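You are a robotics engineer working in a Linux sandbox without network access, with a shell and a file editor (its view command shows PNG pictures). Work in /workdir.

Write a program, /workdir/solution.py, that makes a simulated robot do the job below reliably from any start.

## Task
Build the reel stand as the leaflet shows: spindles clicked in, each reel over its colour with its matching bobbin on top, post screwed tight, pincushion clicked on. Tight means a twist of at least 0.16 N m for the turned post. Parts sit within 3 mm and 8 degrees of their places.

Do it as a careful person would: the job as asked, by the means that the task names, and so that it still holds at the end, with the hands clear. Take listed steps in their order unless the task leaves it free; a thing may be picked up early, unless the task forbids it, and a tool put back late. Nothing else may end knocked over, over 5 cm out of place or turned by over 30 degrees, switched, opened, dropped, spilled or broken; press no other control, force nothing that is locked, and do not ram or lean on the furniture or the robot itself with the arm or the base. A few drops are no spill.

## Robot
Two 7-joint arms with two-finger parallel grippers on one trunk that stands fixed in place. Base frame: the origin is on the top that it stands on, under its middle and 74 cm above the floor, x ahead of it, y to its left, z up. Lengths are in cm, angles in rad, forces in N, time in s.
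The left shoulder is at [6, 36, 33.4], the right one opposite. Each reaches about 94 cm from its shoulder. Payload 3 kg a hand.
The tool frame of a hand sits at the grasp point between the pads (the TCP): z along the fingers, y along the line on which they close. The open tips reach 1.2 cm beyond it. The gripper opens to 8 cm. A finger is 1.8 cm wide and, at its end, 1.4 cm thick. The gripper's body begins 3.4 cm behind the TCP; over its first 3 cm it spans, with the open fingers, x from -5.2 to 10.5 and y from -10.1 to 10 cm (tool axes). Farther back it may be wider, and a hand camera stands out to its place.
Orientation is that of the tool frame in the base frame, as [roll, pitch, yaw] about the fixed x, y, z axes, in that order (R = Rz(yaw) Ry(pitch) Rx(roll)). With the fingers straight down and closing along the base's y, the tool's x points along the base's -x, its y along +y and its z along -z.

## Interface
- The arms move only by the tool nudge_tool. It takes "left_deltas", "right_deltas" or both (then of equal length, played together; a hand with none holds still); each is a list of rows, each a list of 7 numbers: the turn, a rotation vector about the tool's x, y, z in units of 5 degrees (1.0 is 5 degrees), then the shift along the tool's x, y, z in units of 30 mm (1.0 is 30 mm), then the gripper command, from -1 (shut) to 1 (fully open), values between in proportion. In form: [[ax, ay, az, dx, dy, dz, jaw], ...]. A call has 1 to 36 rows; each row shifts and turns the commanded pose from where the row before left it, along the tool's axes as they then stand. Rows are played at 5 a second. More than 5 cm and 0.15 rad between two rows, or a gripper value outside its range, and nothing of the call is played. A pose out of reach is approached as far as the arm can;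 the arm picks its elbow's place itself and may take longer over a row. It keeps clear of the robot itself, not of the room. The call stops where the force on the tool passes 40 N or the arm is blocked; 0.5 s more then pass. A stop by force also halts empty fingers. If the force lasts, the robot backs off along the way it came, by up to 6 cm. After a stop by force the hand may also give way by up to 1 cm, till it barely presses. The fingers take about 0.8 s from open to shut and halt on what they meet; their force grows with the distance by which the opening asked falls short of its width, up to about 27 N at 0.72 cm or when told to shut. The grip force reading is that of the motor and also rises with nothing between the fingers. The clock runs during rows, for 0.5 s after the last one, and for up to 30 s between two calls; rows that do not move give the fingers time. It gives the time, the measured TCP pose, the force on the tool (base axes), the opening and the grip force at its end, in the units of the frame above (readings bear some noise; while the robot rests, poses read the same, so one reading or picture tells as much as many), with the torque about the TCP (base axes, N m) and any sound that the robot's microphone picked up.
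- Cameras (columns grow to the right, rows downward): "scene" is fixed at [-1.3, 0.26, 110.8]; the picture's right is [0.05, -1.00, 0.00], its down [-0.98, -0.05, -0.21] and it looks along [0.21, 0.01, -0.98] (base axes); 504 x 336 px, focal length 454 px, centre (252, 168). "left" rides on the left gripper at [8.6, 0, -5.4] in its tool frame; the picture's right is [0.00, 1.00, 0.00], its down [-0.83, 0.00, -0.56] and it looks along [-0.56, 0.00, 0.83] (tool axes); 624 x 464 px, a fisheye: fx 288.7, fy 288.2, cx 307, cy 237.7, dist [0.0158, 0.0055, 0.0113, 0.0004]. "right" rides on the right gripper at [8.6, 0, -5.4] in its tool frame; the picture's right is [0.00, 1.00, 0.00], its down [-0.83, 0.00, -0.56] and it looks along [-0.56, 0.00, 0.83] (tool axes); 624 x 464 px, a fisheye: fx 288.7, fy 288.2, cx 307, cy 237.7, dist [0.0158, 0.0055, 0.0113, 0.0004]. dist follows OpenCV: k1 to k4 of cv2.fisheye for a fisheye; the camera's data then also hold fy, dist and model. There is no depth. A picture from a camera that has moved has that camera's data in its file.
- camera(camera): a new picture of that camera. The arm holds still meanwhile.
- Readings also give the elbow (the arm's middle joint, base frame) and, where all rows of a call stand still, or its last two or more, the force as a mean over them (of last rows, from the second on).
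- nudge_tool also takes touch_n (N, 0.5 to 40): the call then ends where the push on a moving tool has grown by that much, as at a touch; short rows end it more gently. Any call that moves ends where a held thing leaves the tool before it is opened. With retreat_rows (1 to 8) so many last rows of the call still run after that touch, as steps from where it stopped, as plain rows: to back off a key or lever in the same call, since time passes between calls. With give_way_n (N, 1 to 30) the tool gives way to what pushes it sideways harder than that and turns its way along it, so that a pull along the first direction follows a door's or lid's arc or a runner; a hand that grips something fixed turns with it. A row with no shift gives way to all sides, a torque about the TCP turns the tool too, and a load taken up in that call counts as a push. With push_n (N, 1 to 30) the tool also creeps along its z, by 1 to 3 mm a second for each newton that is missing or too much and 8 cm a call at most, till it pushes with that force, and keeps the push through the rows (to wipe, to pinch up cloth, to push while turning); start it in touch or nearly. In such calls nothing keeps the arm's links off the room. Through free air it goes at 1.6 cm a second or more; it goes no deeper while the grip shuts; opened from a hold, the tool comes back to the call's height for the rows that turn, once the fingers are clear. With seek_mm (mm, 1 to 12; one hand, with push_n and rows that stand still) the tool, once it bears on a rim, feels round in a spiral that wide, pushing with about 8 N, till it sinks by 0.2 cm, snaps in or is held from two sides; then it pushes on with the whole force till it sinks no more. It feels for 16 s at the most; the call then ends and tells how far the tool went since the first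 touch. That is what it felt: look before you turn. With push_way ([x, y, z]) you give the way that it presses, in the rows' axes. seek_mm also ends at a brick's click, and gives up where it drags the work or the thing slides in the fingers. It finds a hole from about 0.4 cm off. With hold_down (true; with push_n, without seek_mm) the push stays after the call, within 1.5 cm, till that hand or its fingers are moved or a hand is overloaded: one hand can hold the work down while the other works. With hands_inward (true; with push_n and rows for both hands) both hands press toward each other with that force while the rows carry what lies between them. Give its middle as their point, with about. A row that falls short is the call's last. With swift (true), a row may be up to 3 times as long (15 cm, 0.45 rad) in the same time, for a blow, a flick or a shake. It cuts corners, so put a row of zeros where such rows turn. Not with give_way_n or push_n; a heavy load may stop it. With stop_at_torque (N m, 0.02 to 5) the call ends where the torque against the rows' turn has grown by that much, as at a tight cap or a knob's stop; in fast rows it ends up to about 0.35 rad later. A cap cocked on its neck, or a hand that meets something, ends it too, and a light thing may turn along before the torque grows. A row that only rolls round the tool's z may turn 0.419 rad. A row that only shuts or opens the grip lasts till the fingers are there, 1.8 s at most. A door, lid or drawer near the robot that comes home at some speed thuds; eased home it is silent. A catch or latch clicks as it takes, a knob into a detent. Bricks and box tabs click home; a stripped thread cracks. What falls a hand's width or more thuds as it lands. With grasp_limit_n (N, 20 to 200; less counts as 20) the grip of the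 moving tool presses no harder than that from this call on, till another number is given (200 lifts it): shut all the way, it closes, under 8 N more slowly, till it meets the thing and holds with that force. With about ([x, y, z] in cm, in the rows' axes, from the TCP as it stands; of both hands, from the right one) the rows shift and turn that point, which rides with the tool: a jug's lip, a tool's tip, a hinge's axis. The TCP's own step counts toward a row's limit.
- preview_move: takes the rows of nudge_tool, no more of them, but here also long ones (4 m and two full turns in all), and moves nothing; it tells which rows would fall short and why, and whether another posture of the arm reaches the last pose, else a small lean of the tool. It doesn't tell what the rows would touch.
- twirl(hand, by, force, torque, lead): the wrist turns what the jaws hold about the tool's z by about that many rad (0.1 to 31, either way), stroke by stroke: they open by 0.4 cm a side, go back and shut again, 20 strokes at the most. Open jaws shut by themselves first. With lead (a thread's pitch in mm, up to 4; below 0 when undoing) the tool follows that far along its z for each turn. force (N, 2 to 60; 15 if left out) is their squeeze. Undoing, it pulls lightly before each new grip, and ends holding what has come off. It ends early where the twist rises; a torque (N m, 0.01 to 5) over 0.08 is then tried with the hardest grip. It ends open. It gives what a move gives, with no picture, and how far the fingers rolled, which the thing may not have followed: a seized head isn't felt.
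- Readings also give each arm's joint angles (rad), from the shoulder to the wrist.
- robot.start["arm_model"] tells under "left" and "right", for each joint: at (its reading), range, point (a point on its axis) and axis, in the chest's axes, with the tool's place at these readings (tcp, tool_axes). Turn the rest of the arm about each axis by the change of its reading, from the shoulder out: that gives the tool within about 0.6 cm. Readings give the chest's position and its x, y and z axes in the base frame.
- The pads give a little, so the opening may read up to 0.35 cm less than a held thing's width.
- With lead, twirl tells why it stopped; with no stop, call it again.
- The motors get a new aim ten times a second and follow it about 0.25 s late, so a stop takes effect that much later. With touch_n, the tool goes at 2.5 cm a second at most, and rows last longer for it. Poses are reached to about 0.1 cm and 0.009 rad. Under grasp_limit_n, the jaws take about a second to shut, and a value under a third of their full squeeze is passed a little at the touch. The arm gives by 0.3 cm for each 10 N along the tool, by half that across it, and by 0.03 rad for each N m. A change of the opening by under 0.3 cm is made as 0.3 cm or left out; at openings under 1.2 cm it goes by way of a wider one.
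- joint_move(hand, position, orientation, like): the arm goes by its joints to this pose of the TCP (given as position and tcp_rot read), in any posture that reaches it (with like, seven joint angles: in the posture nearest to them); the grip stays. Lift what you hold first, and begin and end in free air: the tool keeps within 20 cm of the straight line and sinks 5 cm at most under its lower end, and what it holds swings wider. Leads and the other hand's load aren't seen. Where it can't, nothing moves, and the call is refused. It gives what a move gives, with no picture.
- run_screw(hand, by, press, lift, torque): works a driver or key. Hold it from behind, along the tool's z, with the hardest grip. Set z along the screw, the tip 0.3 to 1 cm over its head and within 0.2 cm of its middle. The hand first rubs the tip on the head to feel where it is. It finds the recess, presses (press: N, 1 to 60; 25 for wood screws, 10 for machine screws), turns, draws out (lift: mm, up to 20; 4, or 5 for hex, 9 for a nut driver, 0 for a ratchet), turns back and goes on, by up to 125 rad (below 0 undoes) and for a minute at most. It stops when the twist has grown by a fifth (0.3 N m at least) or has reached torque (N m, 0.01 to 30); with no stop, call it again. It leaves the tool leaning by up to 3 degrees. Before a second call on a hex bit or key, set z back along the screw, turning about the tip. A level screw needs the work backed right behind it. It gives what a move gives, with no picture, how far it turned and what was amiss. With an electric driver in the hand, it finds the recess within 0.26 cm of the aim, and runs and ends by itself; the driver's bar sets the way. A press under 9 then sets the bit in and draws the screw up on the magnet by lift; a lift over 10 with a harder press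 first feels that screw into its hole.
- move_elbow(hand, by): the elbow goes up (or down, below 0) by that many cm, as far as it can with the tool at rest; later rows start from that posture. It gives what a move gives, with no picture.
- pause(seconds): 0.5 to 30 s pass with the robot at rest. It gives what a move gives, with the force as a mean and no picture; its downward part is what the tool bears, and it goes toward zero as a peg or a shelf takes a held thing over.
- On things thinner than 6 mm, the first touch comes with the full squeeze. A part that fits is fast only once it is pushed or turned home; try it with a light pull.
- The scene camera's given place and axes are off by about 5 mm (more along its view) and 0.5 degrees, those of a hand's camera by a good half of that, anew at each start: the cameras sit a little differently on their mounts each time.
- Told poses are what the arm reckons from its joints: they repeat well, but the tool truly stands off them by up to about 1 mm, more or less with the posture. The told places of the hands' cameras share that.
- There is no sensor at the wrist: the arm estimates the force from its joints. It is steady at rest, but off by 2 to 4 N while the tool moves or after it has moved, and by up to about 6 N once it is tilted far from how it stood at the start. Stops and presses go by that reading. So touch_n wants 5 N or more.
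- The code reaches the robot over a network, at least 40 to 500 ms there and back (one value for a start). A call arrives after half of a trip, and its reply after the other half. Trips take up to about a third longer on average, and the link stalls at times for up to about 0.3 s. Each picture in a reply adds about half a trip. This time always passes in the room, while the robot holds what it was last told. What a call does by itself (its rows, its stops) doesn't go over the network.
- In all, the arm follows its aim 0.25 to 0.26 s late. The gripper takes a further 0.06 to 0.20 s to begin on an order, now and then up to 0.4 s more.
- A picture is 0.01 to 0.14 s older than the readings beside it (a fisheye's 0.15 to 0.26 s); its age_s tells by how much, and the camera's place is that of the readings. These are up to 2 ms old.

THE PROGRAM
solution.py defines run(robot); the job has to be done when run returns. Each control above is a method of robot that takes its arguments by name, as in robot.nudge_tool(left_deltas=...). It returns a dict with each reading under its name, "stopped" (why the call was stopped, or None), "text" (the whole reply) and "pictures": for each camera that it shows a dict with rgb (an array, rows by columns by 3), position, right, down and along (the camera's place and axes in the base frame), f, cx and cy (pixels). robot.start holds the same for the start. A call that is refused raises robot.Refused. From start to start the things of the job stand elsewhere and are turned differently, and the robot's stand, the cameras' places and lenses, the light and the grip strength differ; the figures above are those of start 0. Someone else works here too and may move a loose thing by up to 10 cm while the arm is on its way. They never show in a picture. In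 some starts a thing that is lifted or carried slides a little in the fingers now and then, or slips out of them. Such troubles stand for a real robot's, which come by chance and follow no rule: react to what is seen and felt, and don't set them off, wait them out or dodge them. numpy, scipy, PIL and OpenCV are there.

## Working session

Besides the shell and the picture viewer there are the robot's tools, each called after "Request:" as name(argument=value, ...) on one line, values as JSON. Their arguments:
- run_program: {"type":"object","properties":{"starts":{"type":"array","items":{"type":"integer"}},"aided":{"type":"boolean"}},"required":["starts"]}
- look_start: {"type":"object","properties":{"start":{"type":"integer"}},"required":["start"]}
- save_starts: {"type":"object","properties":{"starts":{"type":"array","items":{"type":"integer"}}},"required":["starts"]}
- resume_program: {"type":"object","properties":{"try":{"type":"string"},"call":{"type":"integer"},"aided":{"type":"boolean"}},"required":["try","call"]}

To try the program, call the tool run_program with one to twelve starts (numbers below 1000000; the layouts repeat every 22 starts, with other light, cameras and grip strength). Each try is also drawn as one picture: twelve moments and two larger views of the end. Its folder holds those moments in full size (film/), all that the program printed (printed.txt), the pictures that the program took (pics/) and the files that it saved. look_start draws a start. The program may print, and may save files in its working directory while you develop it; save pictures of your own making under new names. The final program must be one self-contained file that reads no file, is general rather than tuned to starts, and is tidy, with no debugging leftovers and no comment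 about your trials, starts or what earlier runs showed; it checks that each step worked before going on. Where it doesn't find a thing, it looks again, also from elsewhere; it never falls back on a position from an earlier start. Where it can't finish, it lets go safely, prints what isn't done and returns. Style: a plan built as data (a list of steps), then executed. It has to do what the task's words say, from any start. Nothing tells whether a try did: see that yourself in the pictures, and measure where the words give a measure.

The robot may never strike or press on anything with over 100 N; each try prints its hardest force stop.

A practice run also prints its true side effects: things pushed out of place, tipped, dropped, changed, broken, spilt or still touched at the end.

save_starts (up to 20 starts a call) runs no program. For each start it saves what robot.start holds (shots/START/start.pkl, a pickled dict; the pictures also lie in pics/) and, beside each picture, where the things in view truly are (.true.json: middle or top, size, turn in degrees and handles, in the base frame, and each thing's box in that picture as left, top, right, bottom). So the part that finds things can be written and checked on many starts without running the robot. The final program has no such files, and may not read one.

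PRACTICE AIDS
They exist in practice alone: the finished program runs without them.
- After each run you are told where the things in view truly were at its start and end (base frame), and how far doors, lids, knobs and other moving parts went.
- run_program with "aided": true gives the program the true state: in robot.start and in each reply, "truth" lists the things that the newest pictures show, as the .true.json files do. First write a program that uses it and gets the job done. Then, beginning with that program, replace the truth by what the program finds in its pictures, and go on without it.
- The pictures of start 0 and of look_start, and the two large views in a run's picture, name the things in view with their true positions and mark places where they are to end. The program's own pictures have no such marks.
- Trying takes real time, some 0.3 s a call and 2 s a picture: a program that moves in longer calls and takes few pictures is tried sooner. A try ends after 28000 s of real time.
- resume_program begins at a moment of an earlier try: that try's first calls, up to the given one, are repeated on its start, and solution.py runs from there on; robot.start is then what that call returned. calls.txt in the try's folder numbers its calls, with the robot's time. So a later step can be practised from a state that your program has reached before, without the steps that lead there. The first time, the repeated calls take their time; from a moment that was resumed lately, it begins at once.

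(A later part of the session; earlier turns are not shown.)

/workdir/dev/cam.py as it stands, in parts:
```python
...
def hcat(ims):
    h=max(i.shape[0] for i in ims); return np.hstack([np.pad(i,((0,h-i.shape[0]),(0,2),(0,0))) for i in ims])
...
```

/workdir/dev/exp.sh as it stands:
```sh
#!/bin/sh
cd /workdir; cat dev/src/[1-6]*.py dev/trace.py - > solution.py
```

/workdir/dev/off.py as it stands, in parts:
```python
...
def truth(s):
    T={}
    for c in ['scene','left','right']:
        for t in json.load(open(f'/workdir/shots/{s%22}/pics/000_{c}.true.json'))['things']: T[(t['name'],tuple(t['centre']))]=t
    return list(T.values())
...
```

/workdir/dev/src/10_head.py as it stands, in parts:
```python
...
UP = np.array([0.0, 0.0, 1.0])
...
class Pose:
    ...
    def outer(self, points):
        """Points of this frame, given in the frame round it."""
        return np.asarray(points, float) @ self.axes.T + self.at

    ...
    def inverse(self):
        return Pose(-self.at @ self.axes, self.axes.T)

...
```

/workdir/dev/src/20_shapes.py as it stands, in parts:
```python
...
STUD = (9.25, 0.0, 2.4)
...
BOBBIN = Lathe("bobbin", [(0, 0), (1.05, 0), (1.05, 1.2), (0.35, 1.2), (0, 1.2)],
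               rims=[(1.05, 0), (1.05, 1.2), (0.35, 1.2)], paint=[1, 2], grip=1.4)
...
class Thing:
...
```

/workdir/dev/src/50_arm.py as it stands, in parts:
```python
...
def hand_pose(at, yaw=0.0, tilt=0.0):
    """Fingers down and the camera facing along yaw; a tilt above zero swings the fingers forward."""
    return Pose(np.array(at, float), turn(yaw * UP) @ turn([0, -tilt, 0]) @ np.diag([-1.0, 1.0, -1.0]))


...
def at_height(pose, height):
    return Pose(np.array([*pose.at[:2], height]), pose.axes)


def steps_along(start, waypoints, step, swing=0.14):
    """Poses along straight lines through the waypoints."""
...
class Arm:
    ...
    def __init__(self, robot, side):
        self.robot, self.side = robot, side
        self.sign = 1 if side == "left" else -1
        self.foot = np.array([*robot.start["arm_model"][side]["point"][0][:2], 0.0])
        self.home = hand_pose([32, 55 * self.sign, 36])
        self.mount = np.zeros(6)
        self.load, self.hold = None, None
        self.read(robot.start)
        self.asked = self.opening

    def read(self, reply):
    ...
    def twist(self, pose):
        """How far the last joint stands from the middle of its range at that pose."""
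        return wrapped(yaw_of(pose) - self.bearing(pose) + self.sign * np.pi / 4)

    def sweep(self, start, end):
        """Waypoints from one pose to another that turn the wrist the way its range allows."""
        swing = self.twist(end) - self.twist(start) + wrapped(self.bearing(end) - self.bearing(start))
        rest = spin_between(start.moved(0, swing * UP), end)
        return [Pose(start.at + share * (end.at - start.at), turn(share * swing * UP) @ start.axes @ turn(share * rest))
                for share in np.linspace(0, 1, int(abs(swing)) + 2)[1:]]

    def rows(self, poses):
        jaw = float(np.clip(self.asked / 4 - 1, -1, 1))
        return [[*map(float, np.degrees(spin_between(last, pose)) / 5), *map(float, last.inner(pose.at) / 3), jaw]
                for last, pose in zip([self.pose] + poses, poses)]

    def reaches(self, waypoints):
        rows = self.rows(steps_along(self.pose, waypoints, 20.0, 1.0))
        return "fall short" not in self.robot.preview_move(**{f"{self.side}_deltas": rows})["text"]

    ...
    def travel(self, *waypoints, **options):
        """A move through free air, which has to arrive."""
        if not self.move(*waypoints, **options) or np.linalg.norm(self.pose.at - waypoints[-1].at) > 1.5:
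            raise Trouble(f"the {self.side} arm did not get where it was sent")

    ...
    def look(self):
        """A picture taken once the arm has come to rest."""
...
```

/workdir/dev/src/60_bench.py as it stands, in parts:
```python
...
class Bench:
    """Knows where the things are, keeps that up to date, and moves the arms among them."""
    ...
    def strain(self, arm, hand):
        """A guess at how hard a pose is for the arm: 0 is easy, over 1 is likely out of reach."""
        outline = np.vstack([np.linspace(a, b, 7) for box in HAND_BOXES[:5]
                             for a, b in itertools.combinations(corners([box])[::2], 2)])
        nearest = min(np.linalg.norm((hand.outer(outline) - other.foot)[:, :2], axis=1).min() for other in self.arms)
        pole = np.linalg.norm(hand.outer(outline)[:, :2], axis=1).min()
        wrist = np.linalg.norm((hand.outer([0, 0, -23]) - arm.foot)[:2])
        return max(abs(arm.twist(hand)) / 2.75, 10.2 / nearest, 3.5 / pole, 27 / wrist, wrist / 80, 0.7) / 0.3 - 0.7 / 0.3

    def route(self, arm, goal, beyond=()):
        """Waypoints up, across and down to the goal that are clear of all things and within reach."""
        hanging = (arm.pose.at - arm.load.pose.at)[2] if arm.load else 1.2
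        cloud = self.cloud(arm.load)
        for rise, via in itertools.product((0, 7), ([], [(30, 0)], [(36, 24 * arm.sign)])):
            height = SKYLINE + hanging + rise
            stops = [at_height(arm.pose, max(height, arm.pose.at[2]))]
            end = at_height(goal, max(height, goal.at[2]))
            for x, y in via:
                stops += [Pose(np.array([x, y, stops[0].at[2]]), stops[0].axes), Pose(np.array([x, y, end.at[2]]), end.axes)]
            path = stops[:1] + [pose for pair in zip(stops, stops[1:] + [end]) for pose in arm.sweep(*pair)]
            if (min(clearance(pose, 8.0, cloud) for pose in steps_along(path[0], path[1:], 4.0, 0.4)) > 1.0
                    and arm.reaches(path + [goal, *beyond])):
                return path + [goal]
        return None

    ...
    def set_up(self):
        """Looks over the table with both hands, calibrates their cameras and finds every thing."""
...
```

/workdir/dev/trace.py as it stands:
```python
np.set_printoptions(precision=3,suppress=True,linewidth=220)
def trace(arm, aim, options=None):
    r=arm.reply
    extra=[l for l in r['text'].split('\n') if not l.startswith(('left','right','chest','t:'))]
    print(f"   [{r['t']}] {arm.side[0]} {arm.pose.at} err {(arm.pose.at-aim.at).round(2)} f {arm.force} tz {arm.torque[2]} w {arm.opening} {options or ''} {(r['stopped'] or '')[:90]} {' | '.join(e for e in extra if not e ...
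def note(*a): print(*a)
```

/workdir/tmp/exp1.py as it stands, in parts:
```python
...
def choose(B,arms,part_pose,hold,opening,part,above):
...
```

View /workdir/runs/010_start0/film.png

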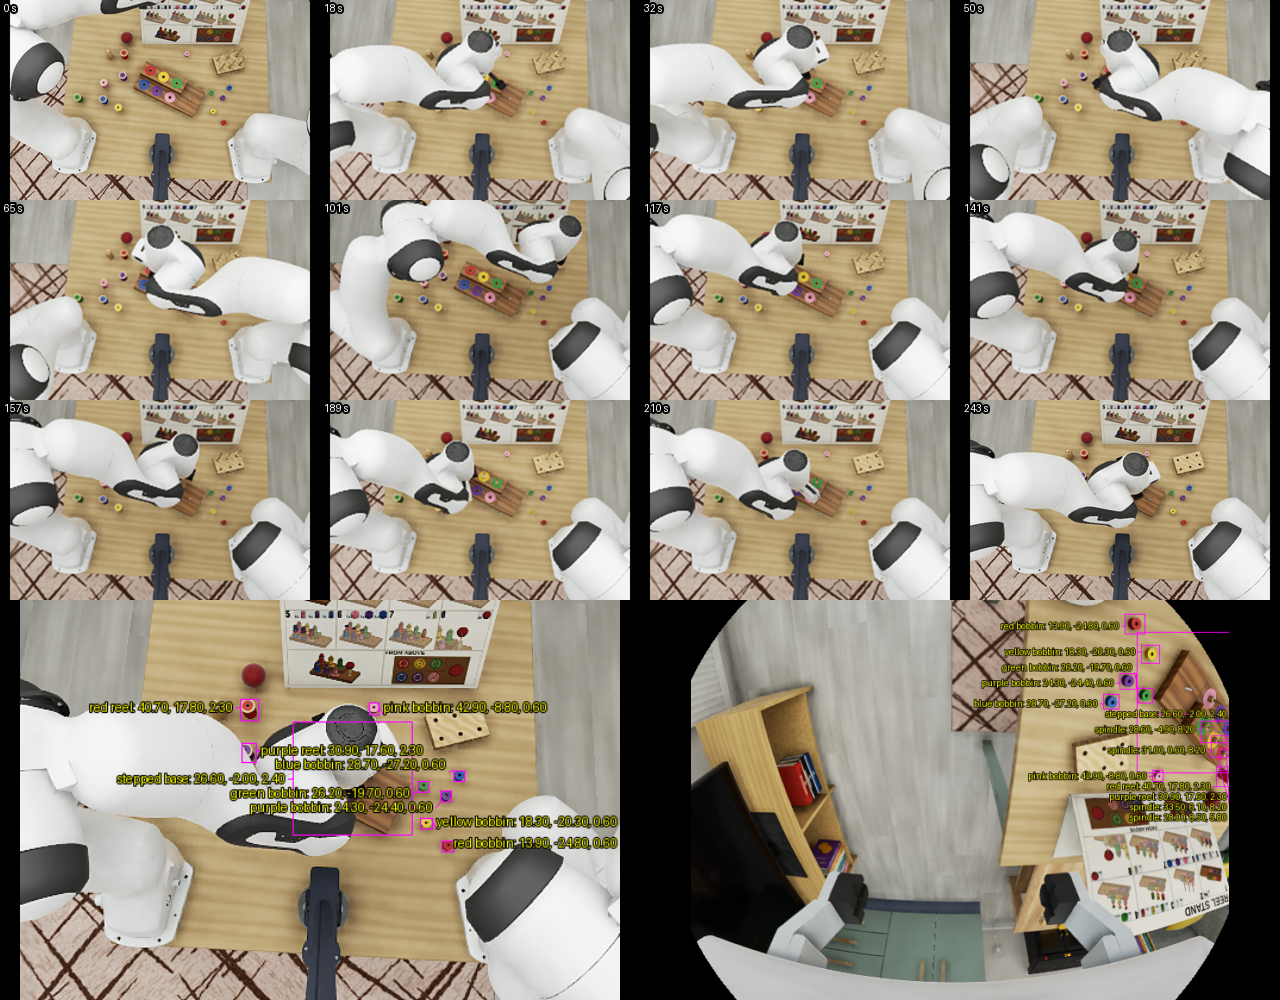

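```bash
cd /workdir; grep -c snap runs/010_start0/printed.txt; grep -n 'snap' runs/010_start0/printed.txt | cut -c1-40,150-330; mkdir -p data/r010; cp runs/010_start0/pics/* data/r010/; ls data/r010 | head -8; cat > tmp/l.py <<'E'
exec(open('dev/off.py').read())
for s in range(22):
    T=truth(s); o=[]
    for t in T:
        c=np.array(t['centre'][:2]); d=min(np.linalg.norm(c-[6,36]),np.linalg.norm(c-[6,-36])); p=np.linalg.norm(c)
        if d<16.5 or p<15: o.append(f"{t['name']} {c} d{d:.1f} p{p:.0f}")
    print(s,len(T),'; '.join(sorted(set(o))))
E
python3 tmp/l.py
```

```text
6
47:   [117.3] l [33.47  6.02 11.99] err 
64:   [141.1] l [31.04  0.57 11.96] err 
79:   [161.8] l [28.55 -4.83 11.97] err on the tool changed by as much as was asked; the c heard: snap
98:   [188.8] l [28.14  8.45  9.72] err 
115:   [213.6] l [25.62  3.04  9.77] err
132:   [238.3] l [23.23 -2.47  9.53] err
000_left.json
000_left.png
000_right.json
000_right.png
000_scene.json
000_scene.png
007_left.json
007_left.png
0 16 green reel [20.8 35.1] d14.8 p41; red bobbin [ 13.9 -24.8] d13.7 p28
1 16 
2 16 green reel [22.4 36. ] d16.4 p42; yellow bobbin [ 14.5 -23.4] d15.2 p28
3 16 green reel [19.8 30.5] d14.9 p36; purple bobbin [ 14.5 -23.9] d14.8 p28
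4 16 pink reel [16.2 26.2] d14.1 p31; red bobbin [ 16.8 -30.8] d12.0 p35; yellow reel [12.3  5.1] d31.5 p13
5 16 green bobbin [11.8 -8.7] d27.9 p15; red bobbin [ 18.8 -28. ] d15.1 p34
6 16 green reel [21.9 35.4] d15.9 p42; purple bobbin [ 20.2 -29.8] d15.5 p36; red bobbin [ 14.2 -28.1] d11.4 p31
7 16 green reel [22.  35.9] d16.0 p42; pink reel [21.1 30.6] d16.0 p37; red bobbin [ 19.  -34.6] d13.1 p39
8 16 green reel [21.3 32.4] d15.7 p39
9 16 blue bobbin [ 18.8 -26. ] d16.2 p32; green reel [22.1 36.3] d16.1 p42
10 16 green reel [20.7 35.3] d14.7 p41; purple bobbin [ 13.5 -25.2] d13.1 p29; yellow bobbin [ 21.2 -30. ] d16.3 p37
11 16 blue reel [18.6 32.1] d13.2 p37; purple bobbin [ 14.7 -23.3] d15.4 p28; red bobbin [ 19.7 -30. ] d15.0 p36; yellow reel [11.2  9.9] d26.6 p15
12 16 green reel [20.7 32. ] d15.2 p38; purple bobbin [ 19.7 -29.9] d15.0 p36; yellow reel [ 9.8 10.7] d25.6 p15
13 16 purple bobbin [ 15.4 -27.6] d12.6 p32
14 16 green reel [19.4 35.3] d13.4 p40
15 16 pink reel [17.7 24.9] d16.1 p31; purple bobbin [ 14.3 -26.8] d12.4 p30; red bobbin [ 19.9 -28.5] d15.8 p35
16 16 green reel [19.4 35.3] d13.4 p40
17 16 green reel [15.8 27. ] d13.3 p31; red bobbin [ 18.7 -31.1] d13.6 p36
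18 16 green reel [19.7 33.6] d13.9 p39
19 16 green reel [20.2 29.2] d15.7 p36; red bobbin [ 18.8 -34.8] d12.9 p40
20 16 green reel [21.6 34.4] d15.7 p41; purple bobbin [ 14.2 -24.2] d14.4 p28
21 16 blue bobbin [ 15.1 -26.3] d13.3 p30; red bobbin [  8.7 -23.9] d12.4 p25
```

Request:
run_program(starts=[1], aided=true)

```text
start 1: the program crashed; ended at 263 s after 238 calls; force stops 2, the hardest at 55 N; side effects: none; picture: runs/011_start1/film.png
truly, at the start (base frame, cm): stepped base middle [22.0, -3.3, 2.4], turned -92.0 degrees; red reel middle [28.6, 24.0, 2.3], turned 164.0 degrees; yellow reel middle [12.5, 15.4, 2.3], turned -155.0 degrees; yellow bobbin middle [31.8, -35.9, 0.6], turned -148.0 degrees; green reel middle [22.4, 31.5, 2.3], turned -172.0 degrees; blue reel middle [37.0, 19.2, 2.3], turned -148.0 degrees; blue bobbin middle [32.7, -13.2, 0.6], turned -154.0 degrees; purple reel middle [35.4, 12.9, 2.3], turned -180.0 degrees; purple bobbin middle [28.1, -28.9, 0.6], turned -152.0 degrees; pink reel middle [17.8, 23.6, 2.3], turned 172.0 degrees; pink bobbin middle [37.6, -7.6, 0.6], turned 168.0 degrees; spindle middle [33.4, -18.1, 5.4], turned -179.0 degrees; spindle middle [33.5, -22.3, 5.4], turned -179.0 degrees; spindle middle [33.6, -26.5, 5.4], turned -179.0 degrees; spindle middle [37.6, -18.0, 5.4], turned -179.0 degrees; spindle middle [37.7, -22.2, 5.4], turned -179.0 degrees
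truly, at the end (base frame, cm): stepped base middle [22.3, -3.3, 2.4], turned -92.0 degrees; red reel middle [28.6, 24.0, 2.3], turned 164.0 degrees; red bobbin middle [14.8, -24.2, 0.6], turned 177.0 degrees; yellow reel middle [12.5, 15.4, 2.3], turned -155.0 degrees; yellow bobbin middle [31.8, -35.9, 0.6], turned -148.0 degrees; green bobbin middle [11.1, -17.2, 0.6], turned 147.0 degrees; blue reel middle [37.0, 19.2, 2.3], turned -148.0 degrees; blue bobbin middle [32.7, -13.2, 0.6], turned -154.0 degrees; purple reel middle [35.4, 12.9, 2.3], turned -180.0 degrees; purple bobbin middle [28.1, -28.9, 0.6], turned -152.0 degrees; pink reel middle [17.8, 23.6, 2.3], turned 172.0 degrees; pink bobbin middle [37.6, -7.6, 0.6], turned 168.0 degrees; spindle middle [25.7, 6.9, 8.2], turned -150.0 degrees; spindle middle [25.4, 0.9, 8.2], turned -157.0 degrees; spindle middle [25.2, -5.1, 8.2], turned -158.0 degrees; spindle middle [19.7, 7.1, 5.8], turned -129.0 degrees
.3 0.2 1.8] tz -0.01 w 0.59   head pan, tilt: [-0.026, 1.157] | stops so far: 2, the hardest at 55 N
   [230.7] l [ 37.78 -26.51  11.82] err [ 0.01  0.   -0.07] f [ 0.8  0.2 -1.2] tz -0.09 w 0.59   head pan, tilt: [-0.026, 1.157] | stops so far: 2, the hardest at 55 N
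   [235.0] l [19.26 -4.9  12.55] err [ 0.07 -0.01 -0.02] f [-0.1  1.2  0. ] tz 0.0 w 0.59   head pan, tilt: [-0.026, 1.157] | stops so far: 2, the hardest at 55 N
chose left -2.26 clear 1.43 strain 0.0
seat [19.204 -4.846  1.048] [-0.01  0.03 -0.  ] 0.9 held [ 0.028 -0.004  8.62 ] [0.415 0.002 7.985] 0.77
   [237.7] l [19.23 -4.77 11.44] err [ 0.02  0.06 -0.03] f [ 0.1 -0.8  0.3] tz -0.14 w 0.59   head pan, tilt: [-0.026, 1.157] | stops so far: 2, the hardest at 55 N
   [240.2] l [19.17 -4.85  9.4 ] err [-0.04 -0.02  0.23] f [-0.5  0.4  2.1] tz 0.08 w 0.59 {'touch_n': 8} stopped in row 8 (left hand): the force on the tool changed by as much as was asked; the c head pan, tilt: [-0.026, 1.157] | stops so far: 2, the hardest at 55 N
over seat [-0.04 -0.02 -0.27]
   [243.8] l [19.17 -5.01  9.27] err [ 0.   -0.16 -0.13] f [-3.3  2.4 23.6] tz 0.16 w 0.59 {'push_n': 25}  head pan, tilt: [-0.026, 1.157] | heard: snap | stops so far: 2, the hardest at 55 N
over seat [-0.04 -0.18 -0.4 ] ['stopped', 'text', 't', 'head pan, tilt', 'heard', 'stops so far', 'truth', 'pictures']
   [245.8] l [19.12 -4.98  9.26] err [-0.05  0.03 -0.01] f [ 0.8  0.6 -0.3] tz 0.12 w 2.39   head pan, tilt: [-0.026, 1.157] | stops so far: 2, the hardest at 55 N
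   [247.2] l [19.13 -4.89 14.53] err [ 0.01  0.09 -0.73] f [ 0.7  0.1 -1.1] tz -0.14 w 2.39   head pan, tilt: [-0.026, 1.157] | stops so far: 2, the hardest at 55 N
done spindle 0.9 0.78 [-0.041  0.032  0.084] base yaw -92.3
   [253.4] l [31.93 55.1  35.94] err [-0.07  0.1  -0.06] f [-0.1  0.1 -0.5] tz -0.01 w 2.39   head pan, tilt: [-0.026, 1.157] | stops so far: 2, the hardest at 55 N
Traceback (most recent call last):
  File "solution.py", line 868, in run
    arm=pick(B,part); hand,op=bring(B,arm,seat,entry)
  File "solution.py", line 830, in pick
    arm,hand=choose(B,arms,part.pose,hold,op,part,above)
             ~~~~~~^^^^^^^^^^^^^^^^^^^^^^^^^^^^^^^^^^^^^
  File "solution.py", line 824, in choose
    raise Trouble('no way')
<run_path>.Trouble: no way
```

```bash
cd /workdir; sed -i "s/'chest','t:'/'chest','t:','head pan','stops so'/" dev/trace.py; grep -v '^   \[' runs/011_start1/printed.txt | cut -c1-170 | sed -n '1,2p;17,60p'; grep -n -B6 -A6 -m1 'stops so far: 1' runs/011_start1/printed.txt | cut -c1-300;  grep -n -B1 -A4 -m1 'stops so far: 2' runs/011_start1/printed.txt | cut -c1-300; tail -5 runs/011_start1/calls.txt | cut -c1-200
```

```text
mount [ 0.097 -0.008 -0.091 -0.003  0.003 -0.004] 0.20576945592298201 5
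mount [ 0.064 -0.025 -0.438 -0.006  0.002  0.002] 0.19743942030218223 5
chose left -2.2 clear 1.33 strain 0.19
spindle seen [ 33.425 -18.033   0.652] [0.05 0.04 0.05] 0.75
chose left -1.73 clear 5.75 strain 0.23
seat [25.321  6.926  3.461] [ 0.02 -0.01  0.06] 0.94 held [0.029 0.009 8.608] [0.242 0.055 8.29 ] 0.82
over seat [ 0.04 -0.04  0.13]
over seat [ 0.09 -0.15 -0.04] ['stopped', 'text', 't', 'head pan, tilt', 'heard', 'truth', 'pictures']
done spindle 0.94 0.9 [-0.067  0.011  0.092] base yaw -91.6
chose left -2.2 clear 1.33 strain 0.35
spindle seen [ 33.535 -22.256   0.635] [-0.   -0.02 -0.02] 0.76
chose left -1.86 clear 4.24 strain 0.0
seat [25.211  0.931  3.455] [0.   0.02 0.02] 0.88 held [0.014 0.002 8.635] [0.262 0.036 8.225] 0.8
over seat [-0.03  0.03  0.  ]
over seat [ 0.18 -0.16  0.  ] ['stopped', 'text', 't', 'head pan, tilt', 'stops so far', 'stopped in row 3 (left hand)', 'truth', 'pictures']
done spindle 0.92 0.92 [-0.072  0.027  0.12 ] base yaw -92.3
chose left -2.2 clear 1.33 strain 0.51
spindle seen [ 33.63  -26.471   0.612] [-0.02 -0.02 -0.02] 0.76
chose left -1.88 clear 4.16 strain 0.0
seat [25.177 -5.156  3.439] [0.01 0.01 0.01] 0.89 held [ 0.093 -0.004  8.597] [0.357 0.05  8.271] 0.86
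over seat [-0.02 -0.02  0.  ]
over seat [ 0.07 -0.17 -0.04] ['stopped', 'text', 't', 'head pan, tilt', 'stops so far', 'truth', 'pictures']
done spindle 0.9 0.78 [-0.24   0.078  0.484] base yaw -92.2
chose left -1.8 clear 2.82 strain 0.27
spindle seen [ 37.603 -17.987   0.525] [ 0.02 -0.03 -0.09] 0.73
chose left -0.95 clear 1.37 strain 0.47
seat [19.676  7.08   1.053] [0.01 0.03 0.07] 0.93 held [ 0.038 -0.032  8.605] [0.32  0.026 8.137] 0.81
over seat [ 0.02  0.06 -0.11]
over seat [ 0.2 -0.2 -0.4] ['stopped', 'text', 't', 'head pan, tilt', 'stops so far', 'stopped in row 3 (left hand)', 'truth', 'pictures']
done spindle 0.92 0.97 [-0.08  -0.064  0.152] base yaw -92.4
chose left -1.81 clear 2.82 strain 0.43
spindle seen [ 37.701 -22.203   0.378] [-0.02 -0.02 -0.15] 0.8
chose left -2.92 clear 1.9 strain 0.08
seat [19.487  1.12   1.052] [ 0.02 -0.05 -0.01] 0.88 held [ 0.003 -0.019  8.632] [-0.144  0.084  8.671] 0.65
over seat [ 0.02 -0.05  1.06]
over seat [-0.03 -0.05 -0.33] ['stopped', 'text', 't', 'head pan, tilt', 'heard', 'stops so far', 'truth', 'pictures']
done spindle 0.89 0.84 [-0.042  0.126  0.264] base yaw -92.4
chose left -1.94 clear 5.8 strain 0.59
spindle seen [ 37.789 -26.487   0.27 ] [-0.02 -0.09 -0.11] 0.78
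chose left -2.26 clear 1.43 strain 0.0
seat [19.204 -4.846  1.048] [-0.01  0.03 -0.  ] 0.9 held [ 0.028 -0.004  8.62 ] [0.415 0.002 7.985] 0.77
over seat [-0.04 -0.02 -0.27]
over seat [-0.04 -0.18 -0.4 ] ['stopped', 'text', 't', 'head pan, tilt', 'heard', 'stops so far', 'truth', 'pictures']
done spindle 0.9 0.78 [-0.041  0.032  0.084] base yaw -92.3
Traceback (most recent call last):
58-   [141.1] l [25.21  0.97 14.92] err [-0.03  0.07 -0.05] f [ 0.7  1.4 -0.2] tz -0.06 w 0.59   head pan, tilt: [-0.026, 1.157]
59-chose left -1.86 clear 4.24 strain 0.0
60-seat [25.211  0.931  3.455] [0.   0.02 0.02] 0.88 held [0.014 0.002 8.635] [0.262 0.036 8.225] 0.8
61-   [143.7] l [25.13  0.88 13.91] err [-0.07 -0.02  0.02] f [0.2 0.  0.3] tz 0.0 w 0.59   head pan, tilt: [-0.026, 1.157]
62-   [145.9] l [25.17  0.93 12.09] err [-0.03  0.03  0.5 ] f [ 0.2  1.  -3.4] tz 0.17 w 0.57 {'touch_n': 8} stopped in row 8 (left hand): the force on the tool changed by as much as was asked; the c head pan, tilt: [-0.026, 1.157] | heard: snap
63-over seat [-0.03  0.03  0.  ]
64:   [146.9] l [25.38  0.74 12.09] err [ 0.21 -0.19  0.  ] f [-0.6  3.1  2.5] tz -0.05 w 0.57 {'push_n': 25} stopped in row 3 (left hand): the force on the tool passed its limit at 55 N (the readings head pan, tilt: [-0.026, 1.157] | stops so far: 1, the hardest at 55 N
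65-over seat [ 0.18 -0.16  0.  ] ['stopped', 'text', 't', 'head pan, tilt', 'stops so far', 'stopped in row 3 (left hand)', 'truth', 'pictures']
66-   [148.2] l [25.3   0.73 12.07] err [-0.08 -0.01 -0.02] f [0.4 0.6 0.7] tz 0.04 w 2.38   head pan, tilt: [-0.026, 1.157] | stops so far: 1, the hardest at 55 N
67-   [149.6] l [25.27  0.71 18.12] err [-0.03 -0.02  0.05] f [ 0.8  0.5 -1. ] tz 0.02 w 2.38   head pan, tilt: [-0.026, 1.157] | stops so far: 1, the hardest at 55 N
68-done spindle 0.92 0.92 [-0.072  0.027  0.12 ] base yaw -92.3
69-   [154.2] l [ 33.6  -26.46  12.67] err [-0.05 -0.01 -0.07] f [ 0.1 -0.5  0.7] tz 0.05 w 2.38   head pan, tilt: [-0.026, 1.157] | stops so far: 1, the hardest at 55 N
70-chose left -2.2 clear 1.33 strain 0.51
97-over seat [ 0.02  0.06 -0.11]
98:   [194.0] l [19.88  6.86  9.26] err [ 0.18 -0.26 -0.29] f [0.2 3.2 1.2] tz -0.25 w 0.59 {'push_n': 25} stopped in row 3 (left hand): the force on the tool passed its limit at 40 N (the readings head pan, tilt: [-0.026, 1.157] | stops so far: 2, the hardest at 55 N
99-over seat [ 0.2 -0.2 -0.4] ['stopped', 'text', 't', 'head pan, tilt', 'stops so far', 'stopped in row 3 (left hand)', 'truth', 'pictures']
100-   [195.1] l [19.88  6.85  9.26] err [ 0.   -0.01  0.  ] f [ 0.4  0.7 -0.1] tz -0.19 w 2.38   head pan, tilt: [-0.026, 1.157] | stops so far: 2, the hardest at 55 N
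101-   [196.5] l [19.83  6.89 15.34] err [-0.05  0.04  0.08] f [ 0.6  0.  -0.5] tz 0.04 w 2.38   head pan, tilt: [-0.026, 1.157] | stops so far: 2, the hardest at 55 N
102-done spindle 0.92 0.97 [-0.08  -0.064  0.152] base yaw -92.4
234 262.4 s preview_move
235 262.6 s preview_move
236 262.8 s preview_move
237 262.9 s preview_move
238 263.1 s preview_move
```

```bash
cd /workdir; mkdir -p data/r011; cp runs/011_start1/pics/* runs/011_start1/printed.txt data/r011/; cp runs/010_start0/printed.txt data/r010/; dev/exp.sh <<'E'
def run(robot):
    B=Bench(robot); L,R=B.arms
    for A in B.arms: A.travel(at_height(A.pose,38),A.home)
    R.travel(hand_pose([30,0,20]))
    def test(p,yaw,tilt=0):
        g=hand_pose(p,yaw,tilt); path=R.sweep(R.pose,at_height(g,19))+[g]
        t=robot.preview_move(right_deltas=R.rows(steps_along(R.pose,path,20,1.0)))['text']
        print(p,yaw,tilt,round(B.strain(R,g),2),t.replace('\n',' | ')[:330])
    for home in ([32,55,36],[20,68,40],[0,72,40]):
        L.travel(hand_pose(home,0.6)); print('home',home,L.pose.at)
        for p,yaw,tilt in (([22.4,31.5,4.2],2.87,0),([22.4,31.5,4.2],2.5,0),([22.4,31.5,4.2],1.3,0),([20.8,35.1,4.2],3.08,.4),([19.4,35.3,4.2],3.08,.5)): test(p,yaw,tilt)
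E
```

```text
(no output)
```

Request:
run_program(starts=[1], aided=true)

```text
start 1: the program ran to its end; ended at 18 s after 21 calls; force stops 0; side effects: none; picture: runs/012_start1/film.png
truly, at the start (base frame, cm): stepped base middle [22.0, -3.3, 2.4], turned -92.0 degrees; red reel middle [28.6, 24.0, 2.3], turned 164.0 degrees; yellow reel middle [12.5, 15.4, 2.3], turned -155.0 degrees; yellow bobbin middle [31.8, -35.9, 0.6], turned -148.0 degrees; green reel middle [22.4, 31.5, 2.3], turned -172.0 degrees; blue reel middle [37.0, 19.2, 2.3], turned -148.0 degrees; blue bobbin middle [32.7, -13.2, 0.6], turned -154.0 degrees; purple reel middle [35.4, 12.9, 2.3], turned -180.0 degrees; purple bobbin middle [28.1, -28.9, 0.6], turned -152.0 degrees; pink reel middle [17.8, 23.6, 2.3], turned 172.0 degrees; pink bobbin middle [37.6, -7.6, 0.6], turned 168.0 degrees; spindle middle [33.4, -18.1, 5.4], turned -179.0 degrees; spindle middle [33.5, -22.3, 5.4], turned -179.0 degrees; spindle middle [33.6, -26.5, 5.4], turned -179.0 degrees; spindle middle [37.6, -18.0, 5.4], turned -179.0 degrees; spindle middle [37.7, -22.2, 5.4], turned -179.0 degrees
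truly, at the end (base frame, cm): stepped base middle [22.0, -3.3, 2.4], turned -92.0 degrees; red reel middle [28.6, 24.0, 2.3], turned 164.0 degrees; red bobbin middle [14.8, -24.2, 0.6], turned 177.0 degrees; yellow reel middle [12.5, 15.4, 2.3], turned -155.0 degrees; yellow bobbin middle [31.8, -35.9, 0.6], turned -148.0 degrees; green reel middle [22.4, 31.5, 2.3], turned -172.0 degrees; green bobbin middle [11.1, -17.2, 0.6], turned 147.0 degrees; blue reel middle [37.0, 19.2, 2.3], turned -148.0 degrees; blue bobbin middle [32.7, -13.2, 0.6], turned -154.0 degrees; purple reel middle [35.4, 12.9, 2.3], turned -180.0 degrees; purple bobbin middle [28.1, -28.9, 0.6], turned -152.0 degrees; pink reel middle [17.8, 23.6, 2.3], turned 172.0 degrees; pink bobbin middle [37.6, -7.6, 0.6], turned 168.0 degrees; spindle middle [33.4, -18.1, 5.4], turned -179.0 degrees; spindle middle [33.5, -22.3, 5.4], turned -179.0 degrees; spindle middle [33.6, -26.5, 5.4], turned -179.0 degrees
ure of the arm reaches the last pose)
[22.4, 31.5, 4.2] 2.5 0 0.88 right hand would fall short: row 3 (row 3: the arm would meet the other arm; short by 0.8 cm and 0.052 rad; another posture of the arm reaches the last pose)
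[22.4, 31.5, 4.2] 1.3 0 2.89 right hand would fall short: row 2, 3 (row 2: the arm would meet the other arm; short by 1.5 cm and 0.052 rad; no clear posture reaches the last pose from here; it does with the tool turned by [0.14, 0.506, 0.0] rad about the base axes)
[20.8, 35.1, 4.2] 3.08 0.4 0.77 every row is in reach
[19.4, 35.3, 4.2] 3.08 0.5 0.78 every row is in reach
   [14.4] l [19.96 67.97 40.02] err [-0.04 -0.03  0.02] f [ 0.8 -0.2 -0.5] tz 0.04 w 8.0   
home [20, 68, 40] [19.96 67.97 40.02]
[22.4, 31.5, 4.2] 2.87 0 0.62 right hand would fall short: row 3, 4 (row 3: the arm would meet the other arm; short by 1.6 cm and 0.14 rad; another posture of the arm reaches the last pose)
[22.4, 31.5, 4.2] 2.5 0 0.88 right hand would fall short: row 3, 4 (row 3: the arm would meet the other arm; short by 1.7 cm and 0.122 rad; another posture of the arm reaches the last pose)
[22.4, 31.5, 4.2] 1.3 0 2.89 right hand would fall short: row 2, 3 (row 2: the arm would meet the other arm; short by 3.4 cm and 0.14 rad; no clear posture reaches the last pose from here; it does with the tool turned by [0.14, 0.506, 0.0] rad about the base axes)
[20.8, 35.1, 4.2] 3.08 0.4 0.77 every row is in reach
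[19.4, 35.3, 4.2] 3.08 0.5 0.78 every row is in reach
   [16.8] l [-0.01 71.92 39.94] err [-0.01 -0.08 -0.06] f [ 1.8 -0.7 -0.9] tz 0.08 w 8.0   
home [0, 72, 40] [-0.01 71.92 39.94]
[22.4, 31.5, 4.2] 2.87 0 0.62 right hand would fall short: row 3, 4 (row 3: the arm would meet the other arm; short by 2.3 cm and 0.209 rad; another posture of the arm reaches the last pose)
[22.4, 31.5, 4.2] 2.5 0 0.88 right hand would fall short: row 3, 4 (row 3: the arm would meet the other arm; short by 2.5 cm and 0.192 rad; another posture of the arm reaches the last pose)
[22.4, 31.5, 4.2] 1.3 0 2.89 right hand would fall short: row 2, 3 (row 2: the arm would meet the other arm; short by 8.7 cm and 0.349 rad; no clear posture reaches the last pose from here; it does with the tool turned by [0.14, 0.506, 0.0] rad about the base axes)
[20.8, 35.1, 4.2] 3.08 0.4 0.77 right hand would fall short: row 5 (row 5: the arm would meet the other arm; short by 9.9 cm and 0.0 rad; another posture of the arm reaches the last pose)
[19.4, 35.3, 4.2] 3.08 0.5 0.78 every row is in reach
```

```bash
cd /workdir; head -8 runs/012_start1/printed.txt | cut -c1-250; dev/exp.sh <<'E'
def run(robot):
    B=Bench(robot); L,R=B.arms
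    for A in B.arms: A.travel(at_height(A.pose,38),A.home)
    R.travel(hand_pose([30,0,20]))
    def ok(d,b,tilt,top,z=1.6):
        p=L.foot+d*np.array([np.cos(b),np.sin(b),0])+z*UP
        g=hand_pose(p,b+np.pi,tilt); via=Pose(at_height(g,top).at+8*np.array([np.cos(b),np.sin(b),0]),g.axes)
        return R.reaches(R.sweep(R.pose,via)+[at_height(g,top),g])
    for home,yaw in (([32,55,36],0),([45,68,36],0),([55,56,45],0),([30,85,36],1),([50,45,55],0)):
        L.travel(hand_pose(home,yaw)); print('home',home,L.reply['left_joint angles'])
        for tilt,top in ((0,6),(0,18),(.3,6),(.3,18),(.6,6),(.6,18)):
            o=[]
            for b in (0,-.4,-.8,-1.3):
                lo,hi=10,22
                for _ in range(5):
                    m=(lo+hi)/2
                    if ok(m,b,tilt,top): hi=m
                    else: lo=m
                o.append(round(hi,1))
            print('  tilt',tilt,'top',top,o)
E
```

```text
   [4.0] l [31.89 54.94 36.05] err [-0.11 -0.06  0.05] f [ 0.9 -0.2 -0.3] tz -0.05 w 8.0   
   [6.6] r [ 31.93 -54.98  35.92] err [-0.07  0.02 -0.08] f [-0.9 -0.6 -1.5] tz -0.05 w 8.0   
   [10.2] r [30.06 -0.1  19.92] err [ 0.06 -0.1  -0.08] f [-0.9 -1.   1. ] tz 0.01 w 8.0   
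   [12.0] l [32.02 55.04 36.  ] err [0.02 0.04 0.  ] f [ 0.3  0.1 -1.5] tz 0.01 w 8.0   
home [32, 55, 36] [32.02 55.04 36.  ]
[22.4, 31.5, 4.2] 2.87 0 0.62 right hand would fall short: row 3 (row 3: the arm would meet the other arm; short by 0.6 cm and 0.052 rad; another posture of the arm reaches the last pose)
[22.4, 31.5, 4.2] 2.5 0 0.88 right hand would fall short: row 3 (row 3: the arm would meet the other arm; short by 0.8 cm and 0.052 rad; another posture of the arm reaches the last pose)
[22.4, 31.5, 4.2] 1.3 0 2.89 right hand would fall short: row 2, 3 (row 2: the arm would meet the other arm; short by 1.5 cm and 0.052 rad; no clear posture reaches the last pose from here; it does with the tool turned by [0.14, 0.506, 0.0] rad about
```

Request:
run_program(starts=[1], aided=true)

```text
start 1: the program ran to its end; ended at 99 s after 608 calls; force stops 0; side effects: none; picture: runs/013_start1/film.png
truly, at the start (base frame, cm): stepped base middle [22.0, -3.3, 2.4], turned -92.0 degrees; red reel middle [28.6, 24.0, 2.3], turned 164.0 degrees; yellow reel middle [12.5, 15.4, 2.3], turned -155.0 degrees; yellow bobbin middle [31.8, -35.9, 0.6], turned -148.0 degrees; green reel middle [22.4, 31.5, 2.3], turned -172.0 degrees; blue reel middle [37.0, 19.2, 2.3], turned -148.0 degrees; blue bobbin middle [32.7, -13.2, 0.6], turned -154.0 degrees; purple reel middle [35.4, 12.9, 2.3], turned -180.0 degrees; purple bobbin middle [28.1, -28.9, 0.6], turned -152.0 degrees; pink reel middle [17.8, 23.6, 2.3], turned 172.0 degrees; pink bobbin middle [37.6, -7.6, 0.6], turned 168.0 degrees; spindle middle [33.4, -18.1, 5.4], turned -179.0 degrees; spindle middle [33.5, -22.3, 5.4], turned -179.0 degrees; spindle middle [33.6, -26.5, 5.4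], turned -179.0 degrees; spindle middle [37.6, -18.0, 5.4], turned -179.0 degrees; spindle middle [37.7, -22.2, 5.4], turned -179.0 degrees
truly, at the end (base frame, cm): stepped base middle [22.0, -3.3, 2.4], turned -92.0 degrees; red reel middle [28.6, 24.0, 2.3], turned 164.0 degrees; red bobbin middle [14.8, -24.2, 0.6], turned 177.0 degrees; yellow reel middle [12.5, 15.4, 2.3], turned -155.0 degrees; yellow bobbin middle [31.8, -35.9, 0.6], turned -148.0 degrees; green reel middle [22.4, 31.5, 2.3], turned -172.0 degrees; green bobbin middle [11.1, -17.2, 0.6], turned 147.0 degrees; blue reel middle [37.0, 19.2, 2.3], turned -148.0 degrees; blue bobbin middle [32.7, -13.2, 0.6], turned -154.0 degrees; purple reel middle [35.4, 12.9, 2.3], turned -180.0 degrees; purple bobbin middle [28.1, -28.9, 0.6], turned -152.0 degrees; pink reel middle [17.8, 23.6, 2.3], turned 172.0 degrees; pink bobbin middle [37.6, -7.6, 0.6], turned 168.0 degrees; spindle middle [33.4, -18.1, 5.4], turned -179.0 degrees; spindle middle [33.5, -22.3, 5.4], turned -179.0 degrees; spindle middle [33.6, -26.5, 5.4], turned -179.0 degrees
   [4.5] l [32.04 54.97 36.06] err [ 0.04 -0.03  0.06] f [0.  0.  0.3] tz -0.05 w 8.0   
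   [7.2] r [ 31.9  -54.98  36.  ] err [-0.1   0.02  0.  ] f [ 0.  -0.1  0. ] tz -0.04 w 8.0   
   [10.8] r [30.12 -0.06 19.8 ] err [ 0.12 -0.06 -0.2 ] f [ 1.4 -0.4 -0.2] tz -0.01 w 8.0   
   [12.4] l [31.93 54.97 36.04] err [-0.07 -0.03  0.04] f [-0.3  0.3  0.3] tz -0.17 w 8.0   
home [32, 55, 36] [-0.187, -0.81, -0.377, 2.662, -0.284, 1.267, -0.367]
  tilt 0 top 6 [15.6, 15.6, 16.0, 18.2]
  tilt 0 top 18 [18.6, 15.6, 16.0, 19.4]
  tilt 0.3 top 6 [13.8, 14.1, 14.1, 14.1]
  tilt 0.3 top 18 [13.8, 14.1, 14.1, 14.5]
  tilt 0.6 top 6 [22, 12.2, 12.2, 12.2]
  tilt 0.6 top 18 [11.9, 12.2, 12.2, 12.2]
   [29.4] l [45.03 68.   36.04] err [0.03 0.   0.04] f [-0.5  0.2 -0.3] tz 0.02 w 8.0   
home [45, 68, 36] [-0.063, -0.18, -0.595, 2.164, -0.11, 1.131, -0.604]
  tilt 0 top 6 [15.6, 15.6, 16.0, 17.9]
  tilt 0 top 18 [18.6, 15.6, 16.4, 19.0]
  tilt 0.3 top 6 [13.8, 14.1, 14.1, 14.1]
  tilt 0.3 top 18 [13.8, 14.1, 14.1, 14.1]
  tilt 0.6 top 6 [22, 12.2, 12.2, 12.2]
  tilt 0.6 top 18 [11.9, 12.2, 12.2, 12.2]
   [46.6] l [54.95 55.98 44.99] err [-0.05 -0.02 -0.01] f [0.3 0.3 0.1] tz -0.04 w 8.0   
home [55, 56, 45] [0.056, -0.122, -0.417, 1.894, -0.052, 1.356, -0.344]
  tilt 0 top 6 [15.6, 15.6, 16.0, 17.5]
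  tilt 0 top 18 [17.9, 15.6, 16.0, 18.6]
  tilt 0.3 top 6 [13.8, 14.1, 14.1, 14.1]
  tilt 0.3 top 18 [13.8, 14.1, 14.1, 14.1]
  tilt 0.6 top 6 [22, 12.2, 12.2, 12.2]
  tilt 0.6 top 18 [11.9, 12.2, 12.2, 12.2]
   [64.8] l [29.99 85.11 36.  ] err [-0.01  0.11  0.  ] f [ 1.2 -0.2 -0.1] tz -0.07 w 8.0   
home [30, 85, 36] [-0.333, -0.031, -0.777, 2.023, -0.019, 1.143, -0.103]
  tilt 0 top 6 [17.5, 15.6, 17.1, 18.2]
  tilt 0 top 18 [21.2, 16.8, 18.2, 19.8]
  tilt 0.3 top 6 [13.8, 14.1, 14.1, 14.1]
  tilt 0.3 top 18 [14.5, 14.1, 14.1, 14.9]
  tilt 0.6 top 6 [22, 12.2, 12.2, 12.2]
  tilt 0.6 top 18 [11.9, 12.2, 12.2, 12.2]
   [84.0] l [50.09 45.01 54.81] err [ 0.09  0.01 -0.19] f [ 0.   0.  -0.7] tz -0.12 w 8.0   
home [50, 45, 55] [0.101, -0.328, -0.241, 1.854, -0.082, 1.604, -0.126]
  tilt 0 top 6 [15.6, 15.6, 16.0, 17.1]
  tilt 0 top 18 [17.1, 15.6, 16.0, 18.2]
  tilt 0.3 top 6 [13.8, 14.1, 14.1, 14.1]
  tilt 0.3 top 18 [13.8, 14.1, 14.1, 14.1]
  tilt 0.6 top 6 [22, 12.2, 12.2, 12.2]
  tilt 0.6 top 18 [11.9, 12.2, 12.2, 12.2]
```

```bash
cd /workdir; ls data/r011/*left.png | tr '\n' ' '; cat > tmp/v.py <<'E'
exec(open('dev/off.py').read())
fs=sorted(glob.glob('data/r011/*left.png'))[8:]
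ims=[]
for f in (fs[0],fs[1],fs[2],fs[16]):
    im=cv2.imread(f)[::-1,::-1]; ims.append(cv2.resize(im[60:400,170:470],None,fx=1.5,fy=1.5,interpolation=cv2.INTER_CUBIC))
cv2.imwrite('tmp/a.jpg',hcat(ims))
E
python3 tmp/v.py
```

```text
data/r011/000_left.png data/r011/007_left.png data/r011/012_left.png data/r011/017_left.png data/r011/022_left.png data/r011/026_left.png data/r011/031_left.png data/r011/036_left.png data/r011/081_left.png data/r011/089_left.png data/r011/097_left.png data/r011/102_left.png data/r011/110_left.png data/r011/118_left.png data/r011/122_left.png data/r011/130_left.png data/r011/138_left.png data/r011/143_left.png data/r011/151_left.png data/r011/158_left.png data/r011/163_left.png data/r011/171_left.png data/r011/179_left.png data/r011/183_left.png data/r011/191_left.png data/r011/199_left.png 
```

View /workdir/tmp/a.jpg

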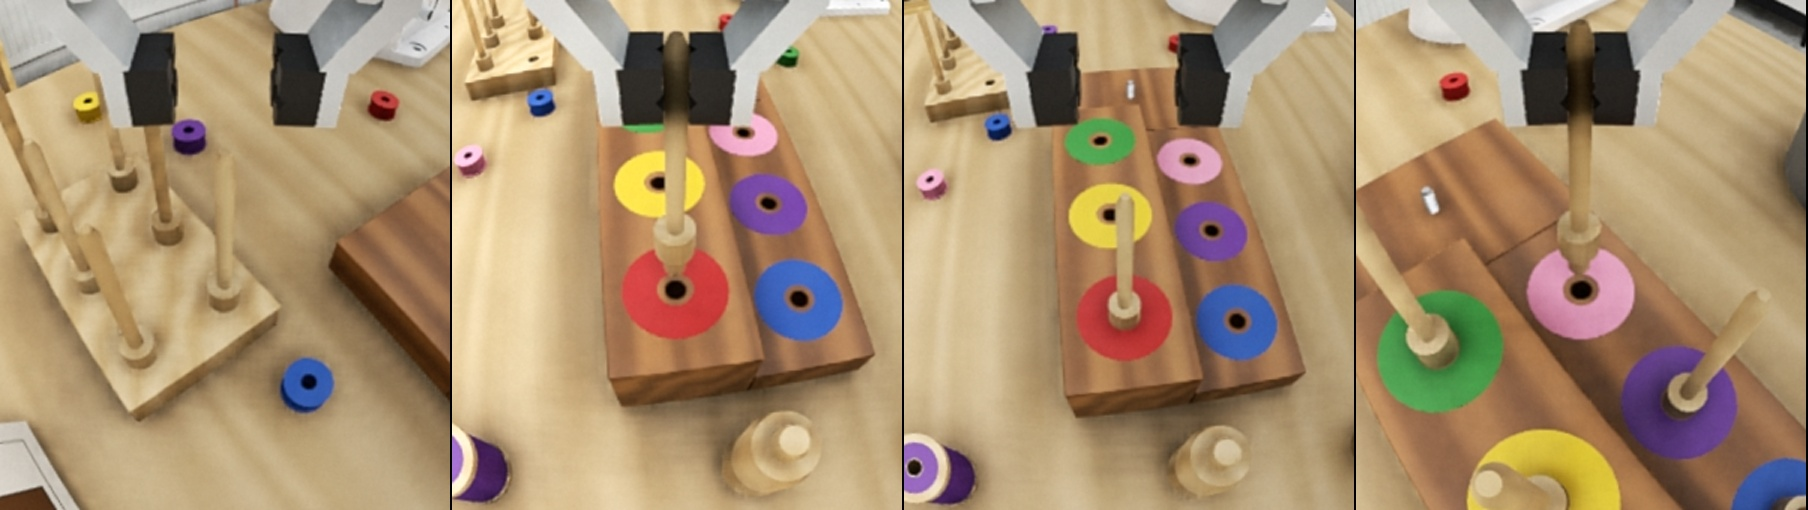

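```bash
cd /workdir; python3 - <<'E'
s=open('dev/src/60_bench.py').read()
old=s[s.index("        nearest = min("):s.index("    def route(")]
new='''        outline, wrist = hand.outer(outline), hand.outer([0, 0, -23])
        other = arm.foot * [1, -1, 1]

        def apart(points, foot):
            return np.linalg.norm((points - foot)[..., :2], axis=-1).min()

        shares = (abs(arm.twist(hand)) / 2.75, 10.2 / min(apart(outline, arm.foot), apart(outline, other)),
                  3.5 / apart(outline, 0), 19 / apart(wrist, other), 27 / apart(wrist, arm.foot), apart(wrist, arm.foot) / 80)
        return (max(*shares, 0.7) - 0.7) / 0.3

'''
open('dev/src/60_bench.py','w').write(s.replace(old,new))
s=open('dev/src/50_arm.py').read()
open('dev/src/50_arm.py','w').write(s.replace("[32, 55 * self.sign, 36]","[40, 52 * self.sign, 42]"))
E
(sed -n '1,/^def pick/p' tmp/exp1.py | head -n -1; cat <<'E'
def run(robot):
    B=Bench(robot); B.set_up(); out=[]
    P={p.name:p for p in B.parts}; stud=Thing(BOBBIN,B.base.pose*Pose(np.array(STUD)))
    for part,z in ((P['post'],4.5),(P['red pincushion'],4),(P['purple reel'],3.8),(P['blue bobbin'],2.2),(P['spindle'],8),(stud,5)):
        for lean,up in ((0,part.shape.height+2),(0.3,part.shape.height+1),(0.55,z)):
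            try: arm,hand=choose(B,B.arms,part.pose,hand_pose([-1.5 if lean>.5 else 0,0,up],0,lean).inverse(),8,None,0)
            except Trouble: print('no',part.name,lean); continue
            v=arm.look(); out.append((part.name,part.pose.at,arm.side,arm.mount,arm.pose.at,arm.pose.axes,v.told.at))
    pickle.dump((out,B.base.pose.at,B.base.pose.axes,B.rack.pose.at,B.rack.pose.axes,B.leaflet.pose.at,B.leaflet.pose.axes),open('side.pkl','wb'))
E
) | dev/exp.sh
```

```text
(no output)
```

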